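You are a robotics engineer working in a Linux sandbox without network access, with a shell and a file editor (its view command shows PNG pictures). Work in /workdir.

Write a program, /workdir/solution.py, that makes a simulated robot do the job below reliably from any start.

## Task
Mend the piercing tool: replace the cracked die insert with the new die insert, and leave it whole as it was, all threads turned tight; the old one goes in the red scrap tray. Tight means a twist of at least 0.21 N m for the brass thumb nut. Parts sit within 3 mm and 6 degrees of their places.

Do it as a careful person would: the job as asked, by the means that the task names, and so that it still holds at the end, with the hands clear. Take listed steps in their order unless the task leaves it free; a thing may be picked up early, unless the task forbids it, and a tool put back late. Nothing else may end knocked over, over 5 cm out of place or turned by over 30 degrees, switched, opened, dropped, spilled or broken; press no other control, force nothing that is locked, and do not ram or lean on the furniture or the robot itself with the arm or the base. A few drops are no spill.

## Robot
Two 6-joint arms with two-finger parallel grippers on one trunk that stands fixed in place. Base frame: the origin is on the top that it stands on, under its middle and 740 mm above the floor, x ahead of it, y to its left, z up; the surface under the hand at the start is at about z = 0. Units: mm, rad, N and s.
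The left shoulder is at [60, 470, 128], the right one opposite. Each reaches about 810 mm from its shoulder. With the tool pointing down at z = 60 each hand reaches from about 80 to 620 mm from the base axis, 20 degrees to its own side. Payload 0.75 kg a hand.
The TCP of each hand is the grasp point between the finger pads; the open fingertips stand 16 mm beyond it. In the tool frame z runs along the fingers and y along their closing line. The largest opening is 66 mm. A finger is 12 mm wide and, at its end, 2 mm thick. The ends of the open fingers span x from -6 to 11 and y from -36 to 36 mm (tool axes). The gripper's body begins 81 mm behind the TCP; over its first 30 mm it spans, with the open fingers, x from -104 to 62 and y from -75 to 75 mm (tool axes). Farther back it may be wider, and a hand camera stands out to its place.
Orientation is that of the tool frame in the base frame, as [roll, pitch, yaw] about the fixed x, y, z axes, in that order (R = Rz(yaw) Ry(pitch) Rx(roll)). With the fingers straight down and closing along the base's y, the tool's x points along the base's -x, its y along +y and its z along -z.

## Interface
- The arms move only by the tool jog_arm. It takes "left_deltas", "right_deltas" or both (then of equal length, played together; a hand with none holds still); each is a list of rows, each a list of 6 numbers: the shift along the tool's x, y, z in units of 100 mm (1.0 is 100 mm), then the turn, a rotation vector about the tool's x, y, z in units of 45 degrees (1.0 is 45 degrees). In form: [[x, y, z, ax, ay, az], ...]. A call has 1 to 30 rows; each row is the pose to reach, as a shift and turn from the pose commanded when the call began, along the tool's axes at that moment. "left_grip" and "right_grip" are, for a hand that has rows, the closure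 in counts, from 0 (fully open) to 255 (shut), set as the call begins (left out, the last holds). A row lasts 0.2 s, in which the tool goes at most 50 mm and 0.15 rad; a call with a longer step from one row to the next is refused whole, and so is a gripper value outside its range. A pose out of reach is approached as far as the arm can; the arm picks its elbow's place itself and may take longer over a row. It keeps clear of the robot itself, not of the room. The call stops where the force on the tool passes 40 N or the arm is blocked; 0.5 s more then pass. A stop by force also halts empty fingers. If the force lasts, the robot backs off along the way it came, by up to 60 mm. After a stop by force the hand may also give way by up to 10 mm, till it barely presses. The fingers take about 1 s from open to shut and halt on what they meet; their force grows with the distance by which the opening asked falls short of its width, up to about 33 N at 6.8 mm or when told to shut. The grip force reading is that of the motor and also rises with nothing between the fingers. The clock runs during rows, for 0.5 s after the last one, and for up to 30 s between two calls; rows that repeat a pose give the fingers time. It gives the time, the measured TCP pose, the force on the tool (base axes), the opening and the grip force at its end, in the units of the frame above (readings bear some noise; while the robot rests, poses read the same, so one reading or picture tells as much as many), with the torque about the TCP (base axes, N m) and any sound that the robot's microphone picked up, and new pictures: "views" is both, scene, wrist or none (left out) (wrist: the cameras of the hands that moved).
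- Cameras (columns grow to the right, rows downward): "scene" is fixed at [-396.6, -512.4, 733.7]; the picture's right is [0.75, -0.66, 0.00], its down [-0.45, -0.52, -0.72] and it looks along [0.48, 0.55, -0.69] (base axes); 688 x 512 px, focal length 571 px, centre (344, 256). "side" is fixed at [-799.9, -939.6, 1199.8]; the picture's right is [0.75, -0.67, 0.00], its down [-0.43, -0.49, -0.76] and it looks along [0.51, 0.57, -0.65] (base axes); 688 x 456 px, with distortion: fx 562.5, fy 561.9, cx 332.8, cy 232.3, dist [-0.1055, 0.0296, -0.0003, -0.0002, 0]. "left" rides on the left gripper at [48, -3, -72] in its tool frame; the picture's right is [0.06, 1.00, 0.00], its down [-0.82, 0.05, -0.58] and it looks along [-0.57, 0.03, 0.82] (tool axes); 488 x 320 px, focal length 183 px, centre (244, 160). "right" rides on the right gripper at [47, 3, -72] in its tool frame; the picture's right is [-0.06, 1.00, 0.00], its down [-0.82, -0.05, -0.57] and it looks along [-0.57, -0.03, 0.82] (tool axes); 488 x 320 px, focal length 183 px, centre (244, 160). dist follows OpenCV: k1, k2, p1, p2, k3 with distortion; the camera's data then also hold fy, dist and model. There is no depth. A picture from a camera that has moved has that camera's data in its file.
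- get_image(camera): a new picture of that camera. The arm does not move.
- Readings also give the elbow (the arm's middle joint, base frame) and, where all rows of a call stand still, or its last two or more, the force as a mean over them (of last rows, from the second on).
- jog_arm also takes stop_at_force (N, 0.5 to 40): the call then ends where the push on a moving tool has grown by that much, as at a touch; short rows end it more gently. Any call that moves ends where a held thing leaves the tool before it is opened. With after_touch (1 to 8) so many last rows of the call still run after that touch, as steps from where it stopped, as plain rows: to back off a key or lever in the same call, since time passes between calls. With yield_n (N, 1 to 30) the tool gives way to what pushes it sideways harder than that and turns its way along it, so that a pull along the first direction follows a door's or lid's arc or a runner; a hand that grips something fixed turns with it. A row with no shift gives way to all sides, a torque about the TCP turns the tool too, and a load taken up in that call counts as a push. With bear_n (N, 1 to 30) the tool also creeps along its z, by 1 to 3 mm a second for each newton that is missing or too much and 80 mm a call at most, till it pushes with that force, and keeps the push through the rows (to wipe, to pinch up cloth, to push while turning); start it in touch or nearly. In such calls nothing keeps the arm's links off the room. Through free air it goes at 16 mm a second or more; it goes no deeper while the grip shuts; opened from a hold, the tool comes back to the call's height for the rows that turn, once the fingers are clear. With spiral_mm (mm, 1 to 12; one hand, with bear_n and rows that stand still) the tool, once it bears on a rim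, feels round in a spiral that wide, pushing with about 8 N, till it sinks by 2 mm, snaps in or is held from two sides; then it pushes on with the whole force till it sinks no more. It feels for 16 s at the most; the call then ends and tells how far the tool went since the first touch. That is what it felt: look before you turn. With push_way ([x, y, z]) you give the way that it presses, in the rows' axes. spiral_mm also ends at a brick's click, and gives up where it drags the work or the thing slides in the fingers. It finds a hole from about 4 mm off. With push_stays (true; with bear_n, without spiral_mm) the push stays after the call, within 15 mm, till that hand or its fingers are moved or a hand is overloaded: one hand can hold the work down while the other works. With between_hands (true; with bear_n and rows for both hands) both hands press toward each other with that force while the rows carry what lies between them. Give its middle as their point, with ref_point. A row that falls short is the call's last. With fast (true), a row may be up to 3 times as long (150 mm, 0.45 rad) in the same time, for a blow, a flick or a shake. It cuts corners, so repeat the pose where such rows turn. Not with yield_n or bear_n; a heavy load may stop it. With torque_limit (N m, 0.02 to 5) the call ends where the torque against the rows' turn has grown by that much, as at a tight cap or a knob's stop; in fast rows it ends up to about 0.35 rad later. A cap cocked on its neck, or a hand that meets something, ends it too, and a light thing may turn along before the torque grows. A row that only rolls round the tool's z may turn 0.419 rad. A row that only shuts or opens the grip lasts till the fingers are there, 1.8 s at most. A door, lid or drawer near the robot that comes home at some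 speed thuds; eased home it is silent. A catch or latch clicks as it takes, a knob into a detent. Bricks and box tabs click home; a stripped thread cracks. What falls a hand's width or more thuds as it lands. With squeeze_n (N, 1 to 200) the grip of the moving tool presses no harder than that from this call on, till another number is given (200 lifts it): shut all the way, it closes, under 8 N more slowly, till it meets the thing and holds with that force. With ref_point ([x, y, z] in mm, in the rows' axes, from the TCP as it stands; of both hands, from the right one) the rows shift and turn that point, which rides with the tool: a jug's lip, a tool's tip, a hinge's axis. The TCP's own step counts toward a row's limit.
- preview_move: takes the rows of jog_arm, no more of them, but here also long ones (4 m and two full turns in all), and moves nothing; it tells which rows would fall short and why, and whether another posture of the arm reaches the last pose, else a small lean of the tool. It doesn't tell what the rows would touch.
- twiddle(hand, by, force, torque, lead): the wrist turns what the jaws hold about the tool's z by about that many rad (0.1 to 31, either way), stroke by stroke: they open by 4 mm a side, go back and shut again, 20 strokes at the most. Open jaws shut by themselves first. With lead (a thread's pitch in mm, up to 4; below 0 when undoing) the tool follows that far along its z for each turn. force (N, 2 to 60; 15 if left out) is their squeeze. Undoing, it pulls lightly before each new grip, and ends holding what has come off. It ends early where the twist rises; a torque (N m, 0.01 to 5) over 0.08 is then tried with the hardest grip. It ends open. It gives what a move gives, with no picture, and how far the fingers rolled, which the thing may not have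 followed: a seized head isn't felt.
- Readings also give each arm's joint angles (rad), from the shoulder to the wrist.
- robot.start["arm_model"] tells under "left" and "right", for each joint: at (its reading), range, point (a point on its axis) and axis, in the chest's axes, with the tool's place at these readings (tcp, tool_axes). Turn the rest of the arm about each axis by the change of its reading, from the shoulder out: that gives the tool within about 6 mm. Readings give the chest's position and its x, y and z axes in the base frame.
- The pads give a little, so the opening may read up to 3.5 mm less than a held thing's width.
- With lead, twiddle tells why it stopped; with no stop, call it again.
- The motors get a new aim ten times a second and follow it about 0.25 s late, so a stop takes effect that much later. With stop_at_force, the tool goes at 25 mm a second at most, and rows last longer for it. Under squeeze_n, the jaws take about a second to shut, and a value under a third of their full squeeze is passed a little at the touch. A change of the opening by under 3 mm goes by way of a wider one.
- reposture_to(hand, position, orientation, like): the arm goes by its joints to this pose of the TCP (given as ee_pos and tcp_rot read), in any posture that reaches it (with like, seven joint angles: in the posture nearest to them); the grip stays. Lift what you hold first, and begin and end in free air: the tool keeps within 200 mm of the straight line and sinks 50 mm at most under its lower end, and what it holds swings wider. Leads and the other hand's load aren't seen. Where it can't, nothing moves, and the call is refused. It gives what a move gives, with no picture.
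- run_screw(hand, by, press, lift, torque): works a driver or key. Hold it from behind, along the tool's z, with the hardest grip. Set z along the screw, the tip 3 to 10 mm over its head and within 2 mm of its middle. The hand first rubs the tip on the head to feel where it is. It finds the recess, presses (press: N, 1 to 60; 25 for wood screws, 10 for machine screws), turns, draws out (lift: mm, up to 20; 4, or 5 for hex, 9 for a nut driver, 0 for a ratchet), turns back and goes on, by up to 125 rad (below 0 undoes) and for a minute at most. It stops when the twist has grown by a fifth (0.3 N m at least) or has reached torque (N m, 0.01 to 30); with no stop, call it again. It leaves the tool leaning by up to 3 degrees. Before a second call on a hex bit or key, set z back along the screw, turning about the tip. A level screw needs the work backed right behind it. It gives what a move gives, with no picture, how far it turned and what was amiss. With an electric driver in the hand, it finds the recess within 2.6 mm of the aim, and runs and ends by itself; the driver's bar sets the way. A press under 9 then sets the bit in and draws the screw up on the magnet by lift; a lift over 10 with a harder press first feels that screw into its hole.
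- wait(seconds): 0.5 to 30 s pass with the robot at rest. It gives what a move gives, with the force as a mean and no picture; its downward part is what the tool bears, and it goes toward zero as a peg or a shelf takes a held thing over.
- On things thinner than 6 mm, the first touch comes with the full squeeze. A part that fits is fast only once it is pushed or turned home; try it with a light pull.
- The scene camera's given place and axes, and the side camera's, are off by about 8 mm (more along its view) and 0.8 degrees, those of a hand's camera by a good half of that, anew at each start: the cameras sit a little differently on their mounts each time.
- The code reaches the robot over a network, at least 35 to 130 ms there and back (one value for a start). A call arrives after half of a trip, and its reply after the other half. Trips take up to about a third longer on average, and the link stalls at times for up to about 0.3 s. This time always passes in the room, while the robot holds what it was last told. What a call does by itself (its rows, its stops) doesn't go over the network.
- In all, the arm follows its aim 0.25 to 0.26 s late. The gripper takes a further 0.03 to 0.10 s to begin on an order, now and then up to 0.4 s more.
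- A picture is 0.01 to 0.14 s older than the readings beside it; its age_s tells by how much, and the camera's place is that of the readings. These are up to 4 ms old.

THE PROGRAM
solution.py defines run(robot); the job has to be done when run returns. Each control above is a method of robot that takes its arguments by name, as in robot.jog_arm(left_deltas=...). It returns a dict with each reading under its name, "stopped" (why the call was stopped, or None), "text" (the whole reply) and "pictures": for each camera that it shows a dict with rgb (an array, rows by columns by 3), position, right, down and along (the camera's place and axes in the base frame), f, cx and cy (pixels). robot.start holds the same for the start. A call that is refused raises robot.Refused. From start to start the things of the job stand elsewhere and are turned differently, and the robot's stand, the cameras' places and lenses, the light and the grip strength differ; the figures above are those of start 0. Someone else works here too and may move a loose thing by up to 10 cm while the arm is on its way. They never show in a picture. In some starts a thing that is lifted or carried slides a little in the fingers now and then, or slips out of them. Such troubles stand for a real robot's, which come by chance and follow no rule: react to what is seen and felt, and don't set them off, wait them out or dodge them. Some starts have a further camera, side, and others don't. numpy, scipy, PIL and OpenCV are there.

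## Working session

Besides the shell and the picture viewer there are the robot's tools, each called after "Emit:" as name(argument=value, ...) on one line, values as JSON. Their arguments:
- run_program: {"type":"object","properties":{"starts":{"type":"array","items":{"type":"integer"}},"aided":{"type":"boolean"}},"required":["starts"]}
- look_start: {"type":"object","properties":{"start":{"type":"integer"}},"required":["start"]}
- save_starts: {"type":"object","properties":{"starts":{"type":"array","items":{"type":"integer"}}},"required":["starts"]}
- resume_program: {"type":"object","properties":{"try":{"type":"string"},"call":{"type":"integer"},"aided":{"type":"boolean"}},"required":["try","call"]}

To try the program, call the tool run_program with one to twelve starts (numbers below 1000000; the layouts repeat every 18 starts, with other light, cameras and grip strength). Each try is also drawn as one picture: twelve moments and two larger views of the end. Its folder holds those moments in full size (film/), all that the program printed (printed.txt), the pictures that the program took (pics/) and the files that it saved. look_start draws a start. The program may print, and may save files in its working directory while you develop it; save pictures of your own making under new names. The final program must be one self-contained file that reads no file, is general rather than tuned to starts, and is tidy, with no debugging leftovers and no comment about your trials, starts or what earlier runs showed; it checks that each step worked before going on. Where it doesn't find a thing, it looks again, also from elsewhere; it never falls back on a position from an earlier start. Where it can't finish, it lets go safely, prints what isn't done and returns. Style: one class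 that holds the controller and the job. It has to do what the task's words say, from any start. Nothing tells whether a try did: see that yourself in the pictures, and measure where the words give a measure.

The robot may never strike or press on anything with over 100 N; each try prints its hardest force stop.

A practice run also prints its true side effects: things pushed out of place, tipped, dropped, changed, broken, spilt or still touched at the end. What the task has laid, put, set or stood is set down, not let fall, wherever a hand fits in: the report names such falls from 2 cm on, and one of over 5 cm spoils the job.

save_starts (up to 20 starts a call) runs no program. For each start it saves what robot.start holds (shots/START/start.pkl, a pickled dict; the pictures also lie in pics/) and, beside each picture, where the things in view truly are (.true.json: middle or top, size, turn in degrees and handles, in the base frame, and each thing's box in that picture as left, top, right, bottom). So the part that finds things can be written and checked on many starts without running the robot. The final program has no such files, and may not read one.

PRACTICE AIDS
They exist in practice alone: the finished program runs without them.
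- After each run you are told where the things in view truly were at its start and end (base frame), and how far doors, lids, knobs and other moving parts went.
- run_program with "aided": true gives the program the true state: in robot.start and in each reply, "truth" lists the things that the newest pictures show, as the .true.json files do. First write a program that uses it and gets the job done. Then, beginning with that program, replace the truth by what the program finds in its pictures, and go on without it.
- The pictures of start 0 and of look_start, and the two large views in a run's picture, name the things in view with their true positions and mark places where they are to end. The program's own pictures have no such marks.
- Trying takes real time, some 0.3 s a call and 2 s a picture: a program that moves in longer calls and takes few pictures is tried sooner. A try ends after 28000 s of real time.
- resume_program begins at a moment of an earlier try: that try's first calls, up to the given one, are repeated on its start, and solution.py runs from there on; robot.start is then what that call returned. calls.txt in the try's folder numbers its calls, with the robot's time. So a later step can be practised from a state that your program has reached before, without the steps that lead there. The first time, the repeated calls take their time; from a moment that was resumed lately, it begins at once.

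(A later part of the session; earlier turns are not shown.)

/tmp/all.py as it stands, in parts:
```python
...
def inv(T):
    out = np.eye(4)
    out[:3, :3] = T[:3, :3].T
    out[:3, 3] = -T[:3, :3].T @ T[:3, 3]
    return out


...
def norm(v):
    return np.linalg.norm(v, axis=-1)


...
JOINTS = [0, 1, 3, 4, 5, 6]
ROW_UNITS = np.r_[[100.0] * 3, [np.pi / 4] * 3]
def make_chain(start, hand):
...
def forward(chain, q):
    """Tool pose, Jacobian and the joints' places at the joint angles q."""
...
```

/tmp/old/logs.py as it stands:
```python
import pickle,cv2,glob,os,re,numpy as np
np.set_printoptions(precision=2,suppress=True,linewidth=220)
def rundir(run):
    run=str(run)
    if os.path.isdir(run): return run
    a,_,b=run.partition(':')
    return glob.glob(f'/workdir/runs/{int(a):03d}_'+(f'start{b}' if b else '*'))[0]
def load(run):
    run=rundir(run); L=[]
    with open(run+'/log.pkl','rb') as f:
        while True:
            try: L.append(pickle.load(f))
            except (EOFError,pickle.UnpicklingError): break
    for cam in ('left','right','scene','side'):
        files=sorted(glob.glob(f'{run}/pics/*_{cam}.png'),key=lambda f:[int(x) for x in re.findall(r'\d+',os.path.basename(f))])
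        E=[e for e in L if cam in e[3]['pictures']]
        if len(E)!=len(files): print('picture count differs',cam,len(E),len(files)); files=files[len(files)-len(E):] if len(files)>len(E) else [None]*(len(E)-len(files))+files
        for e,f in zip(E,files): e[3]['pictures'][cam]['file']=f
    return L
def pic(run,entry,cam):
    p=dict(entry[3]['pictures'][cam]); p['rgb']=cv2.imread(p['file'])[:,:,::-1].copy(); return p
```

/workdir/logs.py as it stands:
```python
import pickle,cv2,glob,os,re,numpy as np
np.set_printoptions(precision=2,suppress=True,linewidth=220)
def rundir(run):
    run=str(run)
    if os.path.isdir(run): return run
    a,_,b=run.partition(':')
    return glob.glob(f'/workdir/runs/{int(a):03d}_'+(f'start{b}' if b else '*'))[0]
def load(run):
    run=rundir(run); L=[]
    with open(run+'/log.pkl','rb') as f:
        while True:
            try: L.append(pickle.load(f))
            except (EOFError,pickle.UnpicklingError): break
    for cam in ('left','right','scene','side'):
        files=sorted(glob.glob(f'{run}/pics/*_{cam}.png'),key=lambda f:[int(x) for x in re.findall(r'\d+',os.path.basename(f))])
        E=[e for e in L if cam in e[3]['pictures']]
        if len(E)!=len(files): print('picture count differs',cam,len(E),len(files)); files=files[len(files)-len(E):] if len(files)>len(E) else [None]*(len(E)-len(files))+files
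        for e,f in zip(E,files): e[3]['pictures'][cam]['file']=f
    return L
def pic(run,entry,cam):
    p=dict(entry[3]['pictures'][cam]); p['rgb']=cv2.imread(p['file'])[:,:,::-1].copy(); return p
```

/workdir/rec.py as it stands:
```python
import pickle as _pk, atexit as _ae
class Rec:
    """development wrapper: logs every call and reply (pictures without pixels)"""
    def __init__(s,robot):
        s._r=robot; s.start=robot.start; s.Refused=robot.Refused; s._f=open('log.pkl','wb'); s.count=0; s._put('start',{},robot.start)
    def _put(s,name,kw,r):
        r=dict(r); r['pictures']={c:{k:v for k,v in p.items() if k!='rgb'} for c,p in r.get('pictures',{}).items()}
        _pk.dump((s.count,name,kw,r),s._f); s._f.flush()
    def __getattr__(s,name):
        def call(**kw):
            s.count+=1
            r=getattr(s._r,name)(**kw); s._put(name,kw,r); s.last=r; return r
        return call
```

```bash
cd /workdir; python3 - <<'E'
from core import *
L=load('21:71')
for n,name,kw,r in L[540:550]:
    if name=='jog_arm':
        R=np.array(kw['left_deltas'])*ROW_UNITS
        print(n,len(R),R[min(6,len(R)-1)],r['left_ee_pos'],r['left_tcp_rot'],r['left_contact_force'],r['left_moment'],r['left_joint angles'])
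print(L[542][3]['text'][:600])
f=sorted(glob.glob('runs/021_start71/film/*')); print(f[-4:])
E
```

```text
540 12 [  9.85   4.32 -52.58   0.    -0.03  -0.01] [87.3, -63.4, 55.0] [3.053, -0.236, 1.623] [-0.1, -22.8, 0.0] [0.31, -0.11, -0.02] [1.55, 0.967, 0.0, 0.606, -0.084, 1.806, 0.01]
542 23 [ 2.3   2.76 -7.6   0.13 -0.01 -0.45] [87.8, -62.7, 53.2] [3.065, -0.224, 1.869] [-0.7, 22.3, -5.7] [-0.42, 0.02, 0.0] [1.525, 0.962, 0.0, 0.621, -0.019, 1.794, 0.243]
543 12 [  6.83   1.27 -26.5   -0.     0.02  -0.01] [87.7, -62.7, 92.4] [3.061, -0.23, 1.878] [1.2, -1.2, -1.9] [-0.05, -0.06, 0.0] [1.525, 1.007, 0.0, 0.401, -0.019, 1.976, 0.246]
544 21 [-1.17  2.2   4.55  0.12 -0.01 -0.44] [86.6, -61.9, 80.3] [3.06, -0.23, 2.019] [1.0, 1.5, -2.3] [-0.03, 0.03, 0.03] [1.517, 0.976, 0.0, 0.503, 0.012, 1.906, 0.386]
545 11 [ 10.44   2.61 -37.7    0.01  -0.02  -0.01] [85.6, -56.7, 96.3] [3.053, -0.242, 2.025] [1.2, -11.3, -3.0] [0.0, 0.06, -0.03] [1.518, 0.974, 0.0, 0.456, 0.014, 1.97, 0.393]
546 19 [-2.8   1.88 -1.94  0.16 -0.03 -0.46] [85.1, -57.0, 99.9] [3.063, -0.227, 2.063] [-0.5, 10.3, -2.8] [-0.41, 0.01, 0.03] [1.513, 0.939, 0.0, 0.508, 0.024, 1.934, 0.433]
547 9 [  3.69   0.32 -10.59  -0.     0.02  -0.01] [84.5, -54.9, 102.6] [3.044, -0.262, 2.063] [1.6, -24.8, -0.7] [0.33, -0.08, -0.01] [1.517, 1.018, 0.0, 0.354, 0.024, 2.051, 0.433]
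548 19 [-7.06  0.67 15.07  0.15 -0.01 -0.44] [85.2, -54.9, 97.9] [3.056, -0.24, 2.248] [-0.4, 10.4, -1.4] [0.03, 0.08, 0.01] [1.497, 0.929, 0.0, 0.539, 0.07, 1.92, 0.609]
549 9 [  3.61   0.29 -12.43  -0.01   0.02  -0.01] [84.0, -52.5, 108.7] [3.042, -0.257, 2.25] [0.2, -0.6, -4.2] [0.01, -0.07, 0.03] [1.501, 0.956, 0.0, 0.452, 0.07, 2.0, 0.616]
t: 1458.3
left_ee_pos: [87.8, -62.7, 53.2]
left_tcp_rot: [3.065, -0.224, 1.869]
left_contact_force: [-0.7, 22.3, -5.7]
left_moment: [-0.42, 0.02, 0.0]
left_opening: 35.8
left_finger_force: 33.3
left_joint angles: [1.525, 0.962, 0.0, 0.621, -0.019, 1.794, 0.243]
left_elbow: [73.2, 190.0, 251.0]
right_ee_pos: [362.4, -404.9, 190.4]
right_tcp_rot: [3.126, 0.004, -2.941]
right_contact_force: [-0.2, 0.3, -0.6]
right_moment: [-0.02, 0.01, 0.0]
right_opening: 65.9
right_finger_force: 0.1
right_joint angles: [0.201, -0.157, 0.0, 1.873, 0.016, 1.422, -0.002]
right_elbow: [71.8, -468.1, 434.1]
left join
['runs/021_start71/film/08_1001s.png', 'runs/021_start71/film/09_1126s.png', 'runs/021_start71/film/10_1272s.png', 'runs/021_start71/film/11_1481s.png']
```

```bash
cd /workdir; cat > t35.py <<'E'
from core import *
for d in sorted(glob.glob('runs/019*')+glob.glob('runs/02*')):
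    L=load(d); o=d[-2:]
    for h in ('left','right'):
        ch=make_chain(L[0][3],h); T=[];F=[];Js=[]
        for n,name,kw,r in L:
            if name=='jog_arm' and h+'_deltas' in kw:
                q=np.array(r[h+'_joint angles'])[JOINTS]; J=forward(ch,q)[1]*np.r_[[.001]*3,1,1,1][:,None]; w=np.r_[r[h+'_contact_force'],r[h+'_moment']]
                T.append(J.T@w); F.append((norm(w[:2]),q[2])); Js.append(J)
        F=np.array(F); t=np.percentile(np.abs(T),90,0); i=F[:,0].argmax()
        o+=' | tau %s Fmax %2.0f@%.2f minq3 %.2f'%(t[[1,2,4]],*F[i],F[:,1].min())
    print(o)
for q3 in (0,.1,.2,.3,.4,.5,.6,.8,1,1.3):
    q=np.array([0,1.2-q3*.5,q3,0,np.pi-1.2-q3*.5,0]); T,J,P=forward(ch,q); J=J*np.r_[[.001]*3,1,1,1][:,None]
    print(q3,'spare %.0f'%(norm(P[2]-P[1])+norm(P[4]-P[2])-norm(P[4]-P[1])),T[:3,3]-ch.points[1]*(1,1,0),norm(np.linalg.inv(J.T)[:3].T)[[1,2,4]])
E
python3 t35.py
```

```text
36 | tau [3.69 3.65 1.42] Fmax 19@1.66 minq3 1.34 | tau [2.62 3.41 1.7 ] Fmax 19@1.59 minq3 1.13
37 | tau [2.34 3.18 1.67] Fmax 23@1.36 minq3 0.89 | tau [1.   2.33 0.95] Fmax  7@1.09 minq3 1.09
40 | tau [5.01 4.33 1.89] Fmax 22@1.46 minq3 1.17 | tau [2.55 3.59 1.69] Fmax 18@1.22 minq3 0.76
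45 | tau [4.04 3.85 1.98] Fmax 22@0.90 minq3 0.81 | tau [2.76 3.85 1.37] Fmax 26@0.98 minq3 0.94
49 | tau [4.62 4.41 2.48] Fmax 30@0.95 minq3 0.90 | tau [2.5  3.33 1.34] Fmax 23@1.22 minq3 1.15
52 | tau [3.84 4.75 2.92] Fmax 31@0.87 minq3 0.52 | tau [3.74 5.09 3.05] Fmax 27@0.74 minq3 0.62
38 | tau [3.82 4.77 2.52] Fmax 23@1.06 minq3 0.91 | tau [2.69 3.38 1.47] Fmax 18@1.55 minq3 1.02
39 | tau [3.43 3.39 1.35] Fmax 13@2.08 minq3 1.07 | tau [2.76 3.36 1.24] Fmax 16@1.45 minq3 1.29
41 | tau [3.57 4.76 2.56] Fmax 24@1.38 minq3 0.94 | tau [2.75 3.42 1.43] Fmax 18@0.96 minq3 0.96
42 | tau [3.26 3.82 1.77] Fmax 20@1.70 minq3 1.36 | tau [2.49 3.34 1.5 ] Fmax 15@1.46 minq3 1.28
43 | tau [3.4  4.02 1.54] Fmax 21@1.67 minq3 1.32 | tau [2.78 3.21 1.44] Fmax 23@1.68 minq3 1.29
44 | tau [4.17 4.25 2.02] Fmax 23@1.48 minq3 0.87 | tau [2.63 3.26 1.34] Fmax 23@1.67 minq3 1.27
46 | tau [4.18 4.46 2.22] Fmax 18@1.01 minq3 0.94 | tau [2.95 3.89 1.5 ] Fmax 27@0.94 minq3 0.94
51 | tau [3.32 3.95 1.76] Fmax 21@1.35 minq3 1.20 | tau [2.86 4.15 2.28] Fmax 17@1.16 minq3 1.06
70 | tau [3.96 4.63 3.09] Fmax 33@0.83 minq3 0.55 | tau [4.98 5.28 2.72] Fmax 19@1.16 minq3 0.74
47 | tau [2.46 3.37 1.58] Fmax 19@1.63 minq3 1.12 | tau [3.21 3.53 1.82] Fmax 33@0.81 minq3 0.70
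48 | tau [2.46 4.85 2.58] Fmax 28@0.57 minq3 0.53 | tau [2.5  4.32 2.11] Fmax 28@1.34 minq3 0.98
50 | tau [3.33 3.23 1.63] Fmax 22@0.68 minq3 0.68 | tau [2.73 3.74 2.17] Fmax 29@0.41 minq3 0.29
55 | tau [3.31 3.92 1.99] Fmax 28@1.39 minq3 0.87 | tau [2.07 4.38 1.56] Fmax 15@1.41 minq3 1.12
56 | tau [3.57 4.15 2.79] Fmax 33@0.56 minq3 0.27 | tau [3.34 4.34 1.87] Fmax 26@1.16 minq3 0.97
59 | tau [4.09 4.68 2.48] Fmax 32@0.99 minq3 0.81 | tau [2.2  3.16 1.17] Fmax 17@1.42 minq3 0.69
63 | tau [3.6  4.98 3.31] Fmax 30@0.54 minq3 0.49 | tau [3.72 3.49 1.53] Fmax 24@1.02 minq3 0.86
71 | tau [4.69 5.47 3.  ] Fmax 34@0.56 minq3 0.35 | tau [2.18 2.8  1.12] Fmax 19@1.21 minq3 1.15
0 spare 3 [580.93  -0.03  90.12] [16.8  33.76 17.13]
0.1 spare 1 [582.97  -0.03  91.  ] [34.16 68.9  34.82]
0.2 spare 0 [583.56  -0.03  91.47] [ 786.58 1588.51  801.94]
0.3 spare 1 [582.7   -0.03  91.53] [31.44 63.41 32.05]
0.4 spare 3 [580.37  -0.03  91.18] [16.12 32.39 16.44]
0.5 spare 7 [576.59  -0.03  90.43] [10.91 21.79 11.13]
0.6 spare 12 [571.38  -0.03  89.27] [ 8.31 16.45  8.47]
0.8 spare 27 [556.67  -0.03  85.74] [ 5.75 11.09  5.87]
1 spare 48 [536.41  -0.03  80.64] [4.54 8.43 4.63]
1.3 spare 90 [496.04  -0.03  70.16] [3.66 6.29 3.73]
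```

```bash
cd /workdir; ls; wc -l src/*.py; cat mk.sh; cat ed.py
```

```text
__pycache__
chk.py
ck_bare.pkl
ck_insert.pkl
ck_nut.pkl
ck_nutoff.pkl
ck_nuton.pkl
ck_plate.pkl
ck_snug.pkl
core.py
devlib.py
devx.py
drop.py
dry.py
dry2.py
dump.py
e1.py
e2.py
e3.py
ed.py
exp1.py
exp10.py
exp2.py
exp3.py
exp4.py
exp5.py
exp6.py
exp7.py
exp8.py
exp9.py
fing.py
finger.pkl
full.py
hand_obs.pkl
ident.py
leaf.npy
logs.py
mk.sh
mont.py
pics
prev.npy
rec.py
rep.py
rep2.py
runs
shotlib.py
shots
solution.py
src
src_016
src_020
src_old
start0
t1.py
t10.py
t11.py
t12.py
t13.py
t14.py
t15.py
t16.py
t17.py
t18.py
t19.py
t2.py
t20.py
t21.py
t22.py
t23.py
t24.py
t25.py
t26.py
t27.py
t28.py
t29.py
t3.py
t30.py
t31.py
t32.py
t33.py
t34.py
t35.py
t4.py
t5.py
t6.py
t7.py
t8.py
t9.py
v
  195 src/a_geom.py
  163 src/b_fit.py
   29 src/c_fingers.py
   77 src/d_arm.py
   67 src/e_parts.py
  110 src/f_search.py
  234 src/g_control.py
   72 src/h_plan.py
  198 src/i_see.py
  348 src/j_job.py
 1493 total
cd /workdir; cat src/*.py rec.py devx.py $1 > solution.py; python3 -m py_compile solution.py
def sub(f,*pairs):
    f=__import__('glob').glob('/workdir/src/'+f+'_*.py')[0] if len(f)==1 else '/workdir/'+f
    s=open(f).read()
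    for a,b in zip(pairs[::2],pairs[1::2]):
        assert s.count(a)==1,(s.count(a),a); s=s.replace(a,b)
    open(f,'w').write(s)
def defn(f,name,new):
    """replace a whole function or method"""
    import re,glob
    f=glob.glob('/workdir/src/'+f+'_*.py')[0]; s=open(f).read()
    m=re.search(r'^( *)def '+name+r'\(.*\n(?:(?:\1 .*)?\n)*',s,re.M); assert m,name
    tail=m[0][len(m[0].rstrip('\n')):]
    open(f,'w').write(s[:m.start()]+(new.strip('\n')+tail if new else '')+s[m.end():])
```

```bash
cd /workdir; cat src/a_geom.py src/d_arm.py
```

```text
import contextlib
import functools
import itertools
from types import SimpleNamespace as Record

import cv2
import numpy as np
from scipy.optimize import minimize
from scipy.spatial import cKDTree
from scipy.spatial.transform import Rotation

DEG = np.pi / 180
UP = np.array([0.0, 0.0, 1.0])


# ---------------------------------------------------------------- poses (4 x 4, mm)

def pose(shift=(0, 0, 0), turn=(0, 0, 0)):
    T = np.eye(4)
    T[:3, :3] = cv2.Rodrigues(np.asarray(turn, float))[0]
    T[:3, 3] = shift
    return T


def flat(x, y, z=0.0, yaw=0.0):
    return pose((x, y, z), (0, 0, yaw))


def inv(T):
    out = np.eye(4)
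    out[:3, :3] = T[:3, :3].T
    out[:3, 3] = -T[:3, :3].T @ T[:3, 3]
    return out


def six(T):
    """Shift and rotation vector of a pose."""
    return np.r_[T[:3, 3], Rotation.from_matrix(T[:3, :3]).as_rotvec()]


def apply(T, points):
    return np.asarray(points, float) @ T[:3, :3].T + T[:3, 3]


def shifted(T, shift):
    return pose(shift) @ T


def raised(T, height):
    return shifted(T, height * UP)


def difference(goal, T):
    """Shift and turn, in base axes, that lead from T to the goal."""
    return np.r_[goal[:3, 3] - T[:3, 3], Rotation.from_matrix(goal[:3, :3] @ T[:3, :3].T).as_rotvec()]


def nudged(T, change):
    """The pose T after a shift and a turn about its origin, both in base axes."""
    out = pose(turn=change[3:]) @ T
    out[:3, 3] = T[:3, 3] + change[:3]
    return out


def yaw_of(T):
    return np.arctan2(T[1, 0], T[0, 0])


def upright(T):
    return flat(*T[:3, 3], yaw_of(T))


def squared(T, within):
    """The pose with one of its axes set plumb, if that takes no more than the given angle."""
    axis = np.abs(T[2, :3]).argmax()
    hinge = np.cross(T[:3, axis] * np.sign(T[2, axis]), UP)
    angle = np.arcsin(norm(hinge))
    return nudged(T, np.r_[0, 0, 0, angle * unit(hinge)]) if angle < within else T


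def wrap(angle, period=2 * np.pi):
    return (angle + period / 2) % period - period / 2


def norm(v):
    return np.linalg.norm(v, axis=-1)


def unit(v):
    return v / np.maximum(norm(v), 1e-9)[..., None]


# ---------------------------------------------------------------- shapes

SPACING = 1.5
MARGIN = 25.0
ROUND = np.c_[np.cos(np.arange(16) * np.pi / 8), np.sin(np.arange(16) * np.pi / 8), np.zeros(16)]


def line(a, b, face1=(0, 0, 0), face2=(0, 0, 0), spacing=SPACING):
    """Edge samples, one a row: point, tangent and the normals of the two faces that meet there."""
    a, b = np.asarray(a, float), np.asarray(b, float)
    n = max(1, int(norm(b - a) / spacing))
    points = a + np.outer((np.arange(n) + 0.5) / n, b - a)
    return np.c_[points, np.tile(np.r_[unit(b - a), face1, face2], (n, 1))]


def ring(x, r, z, side=1, hole=False):
    n = int(max(16, 2 * np.pi * r / SPACING))
    angle = (np.arange(n) + 0.5) * 2 * np.pi / n
    out = np.c_[np.cos(angle), np.sin(angle), np.zeros(n)]
    cap = np.tile(side * UP, (n, 1))
    return np.c_[r * out + (x, 0, z), np.cross(UP, out), cap, -cap if hole else out]


def prism(corners, z0, z1):
    corners = np.c_[np.asarray(corners, float), np.zeros(len(corners))]
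    ahead = np.roll(corners, -1, 0)
    normals = unit(np.cross(ahead - corners, UP))
    edges = []
    for a, b, n, before in zip(corners, ahead, normals, np.roll(normals, 1, 0)):
        edges += [line(a + z1 * UP, b + z1 * UP, UP, n), line(a + z0 * UP, b + z0 * UP, -UP, n),
                  line(a + z0 * UP, a + z1 * UP, before, n)]
    planes = np.r_[np.c_[normals, (normals * corners).sum(1)], [[0, 0, 1, z1], [0, 0, -1, -z0]]]
    return Record(edges=np.vstack(edges), solids=[planes], barrels=[])


def box(length, width, z0, z1, x=0.0):
    signs = np.array([[-1, -1], [1, -1], [1, 1], [-1, 1]])
    return prism(signs * (length / 2, width / 2) + (x, 0), z0, z1)


def cylinder(r, z0, z1):
    planes = np.r_[np.c_[ROUND, np.full(len(ROUND), 0.98 * r)], [[0, 0, 1, z1], [0, 0, -1, -z0]]]
    return Record(edges=np.r_[ring(0, r, z1), ring(0, r, z0, -1)], solids=[planes], barrels=[(z0 * UP, z1 * UP, r)])


def hole(r, z, x=0.0):
    return Record(edges=ring(x, r, z, hole=True), solids=[], barrels=[])


def join(*shapes):
    return Record(edges=np.vstack([s.edges for s in shapes]),
                  solids=[p for s in shapes for p in s.solids],
                  barrels=[b for s in shapes for b in s.barrels])


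def placed(shape, T):
    R, shift = T[:3, :3], T[:3, 3]
    return Record(edges=shape.edges @ np.kron(np.eye(4), R.T) + np.r_[shift, np.zeros(9)],
                  solids=[np.c_[p[:, :3] @ R.T, p[:, 3] + p[:, :3] @ R.T @ shift] for p in shape.solids],
                  barrels=[(*apply(T, (a, b)), r) for a, b, r in shape.barrels])


def grounded(shape, turn):
    """The pose in which a shape, so turned, lies on the plane z = 0 with its middle over the origin."""
    points = apply(pose(turn=turn), shape.edges[:, :3])
    return pose(-points.min(0) - np.ptp(points, axis=0) * (0.5, 0.5, 0), turn)


def clearance(shape, T, centres, radii=0):
    """The gaps, up to MARGIN, between balls and a shape at T."""
    points, corners = apply(inv(T), centres), shape.edges[:, :3]
    near = norm(points - np.clip(points, corners.min(0), corners.max(0))) - radii < MARGIN
    gaps = np.full(near.shape, np.inf)
    gaps[near] = np.min([(points[near] @ planes[:, :3].T - planes[:, 3]).max(-1) for planes in shape.solids], 0)
    return np.minimum(gaps - radii, MARGIN)


def hidden(solids, eye, points, margin):
    """Which points the convex solids, grown by the margin, hide from the eye."""
    out = np.zeros(len(points), bool)
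    rays = points - eye
    for planes in solids:
        rate = rays @ planes[:, :3].T
        rate[np.abs(rate) < 1e-9] = 1e-9
        t = (planes[:, 3] + margin - planes[:, :3] @ eye) / rate
        enter = np.maximum(np.where(rate < 0, t, 0).max(1), 0)
        out |= enter < np.minimum(np.where(rate > 0, t, 1).min(1), 1)
    return out


def contour(shape, eye):
    """The edge samples that a shape shows to the eye, with the sides of its round bodies."""
    edges = [shape.edges]
    for a, b, r in shape.barrels:
        side = np.cross(unit(b - a), eye - a)
        near = r / max(norm(side), r)
        if near < 0.95:
            toward, across = r * near * unit(np.cross(side, b - a)), r * np.sqrt(1 - near ** 2) * unit(side)
            edges += [line(a + toward + sign * across, b + toward + sign * across) for sign in (-1, 1)]
    edges = np.vstack(edges)
    return edges[~hidden(shape.solids, eye, edges[:, :3], -0.05)]


# ---------------------------------------------------------------- arm kinematics

JOINTS = [0, 1, 3, 4, 5, 6]
ROW_UNITS = np.r_[[100.0] * 3, [np.pi / 4] * 3]


def make_chain(start, hand):
    model = start["arm_model"][hand]
    chest = np.round(start["chest position"])
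    tcp = pose(model["tcp"] + chest)
    tcp[:3, :3] = Rotation.from_matrix(np.transpose(model["tool_axes"])).as_matrix()
    return Record(at=np.array(model["at"])[JOINTS], limits=np.array(model["range"])[JOINTS], tcp=tcp,
                  points=np.array(model["point"])[JOINTS] + chest, axes=unit(np.array(model["axis"])[JOINTS]))


def forward(chain, q):
    """Tool pose, Jacobian and the joints' places at the joint angles q."""
    T, points, axes = np.eye(4), np.zeros((6, 3)), np.zeros((6, 3))
    for j, (point, axis, angle) in enumerate(zip(chain.points, chain.axes, q - chain.at)):
        points[j], axes[j] = apply(T, point), T[:3, :3] @ axis
        step = pose(turn=axis * angle)
        step[:3, 3] = point - step[:3, :3] @ point
        T = T @ step
    T = T @ chain.tcp
    return T, np.c_[np.cross(axes, T[:3, 3] - points), axes].T, points


def solve_joints(chain, goal, q):
    """Joint angles near q that reach the goal, or None."""
    for _ in range(25):
        T, J, _ = forward(chain, q)
        step = np.linalg.lstsq(J, difference(goal, T), rcond=None)[0]
        q = q + step * min(1, 0.6 / max(np.abs(step).max(), 1e-9))
        if np.abs(step).max() < 2e-3:
            return q
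    return None


# ---------------------------------------------------------------- the robot's body as balls (x, y, z, radius)

def rod(a, b, count):
    return np.linspace(a, b, count)


GRIPPER = np.r_[rod((0, -50, -101, 28), (0, 50, -101, 28), 5), rod((42, 0, -90, 22), (-85, 0, -104, 24), 6),
                rod((0, 0, -135, 45), (0, 0, -200, 40), 3)]
FINGER = np.r_[rod((5, 0, 11, 5), (3, 4, -12, 10), 4), rod((1, 9, -26, 15), (-5, 21, -65, 26), 3)]
MAST = [cylinder(50, 0, 44.8), placed(cylinder(16, 15, 420), pose((0, 0, 91), (0, -0.32, 0))), cylinder(34, 45, 102)]
ARM_FOOT = [cylinder(107, 0, 20), cylinder(60, 20, 90), cylinder(48, 90, 155), box(130, 74, 0, 45, -135)]
FOOT_BERTH = join(*ARM_FOOT, cylinder(85, 20, 165))


def hand_balls(opening):
    return np.vstack([GRIPPER] + [np.c_[on_finger(FINGER[:, :3], side, opening), FINGER[:, 3]] for side in (-1, 1)])


def posture(chain, poses, balls):
    """For many hand poses at once: the balls of hand and arm, the elbow, the wrist's turn and the reach to spare."""
    shoulder, axes = chain.points[1], poses[:, :3, :3].swapaxes(1, 2)
    upper, fore, hand = norm(np.diff([*chain.points[[1, 2, 4]], chain.tcp[:3, 3]], axis=0))
    wrist = poses[:, :3, 3] - hand * axes[:, 2]
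    span = norm(wrist - shoulder)
    out = unit((wrist - shoulder) * (1, 1, 0))
    rise = np.arcsin((wrist - shoulder)[:, 2] / span) + np.arccos(
        np.clip((upper ** 2 + span ** 2 - fore ** 2) / (2 * upper * span), -1, 1))
    elbow, knee = (shoulder + upper * (np.cos(a)[:, None] * out + np.outer(np.sin(a), UP)) for a in (rise, rise + 0.2))
    links = np.r_[rod(shoulder, knee, 11)[4:], rod(elbow, wrist, 9)[:-1]].swapaxes(0, 1)
    along = unit(wrist - elbow)
    back = np.einsum("nij,nj->in", axes, -along)
    bend = (axes[:, 2] * np.cross(np.cross(UP, out), along)).sum(1)
    turn = np.abs(np.arctan2(back[1], back[0]))
    spare = np.min([upper + fore - span, 100 * (chain.limits[4, 1] - np.arccos(-back[2])),
                    300 * (chain.limits[5, 1] - 0.25 - turn), 600 * (bend - 0.1), -600 * (axes[:, 2, 2] + 0.53)], 0)
    return Record(centres=np.hstack([balls[:, :3] @ axes + poses[:, None, :3, 3], links]),
                  radii=np.r_[balls[:, 3], [24] * 7, 46, [30] * 7], elbow=elbow, turn=turn, spare=spare)
```

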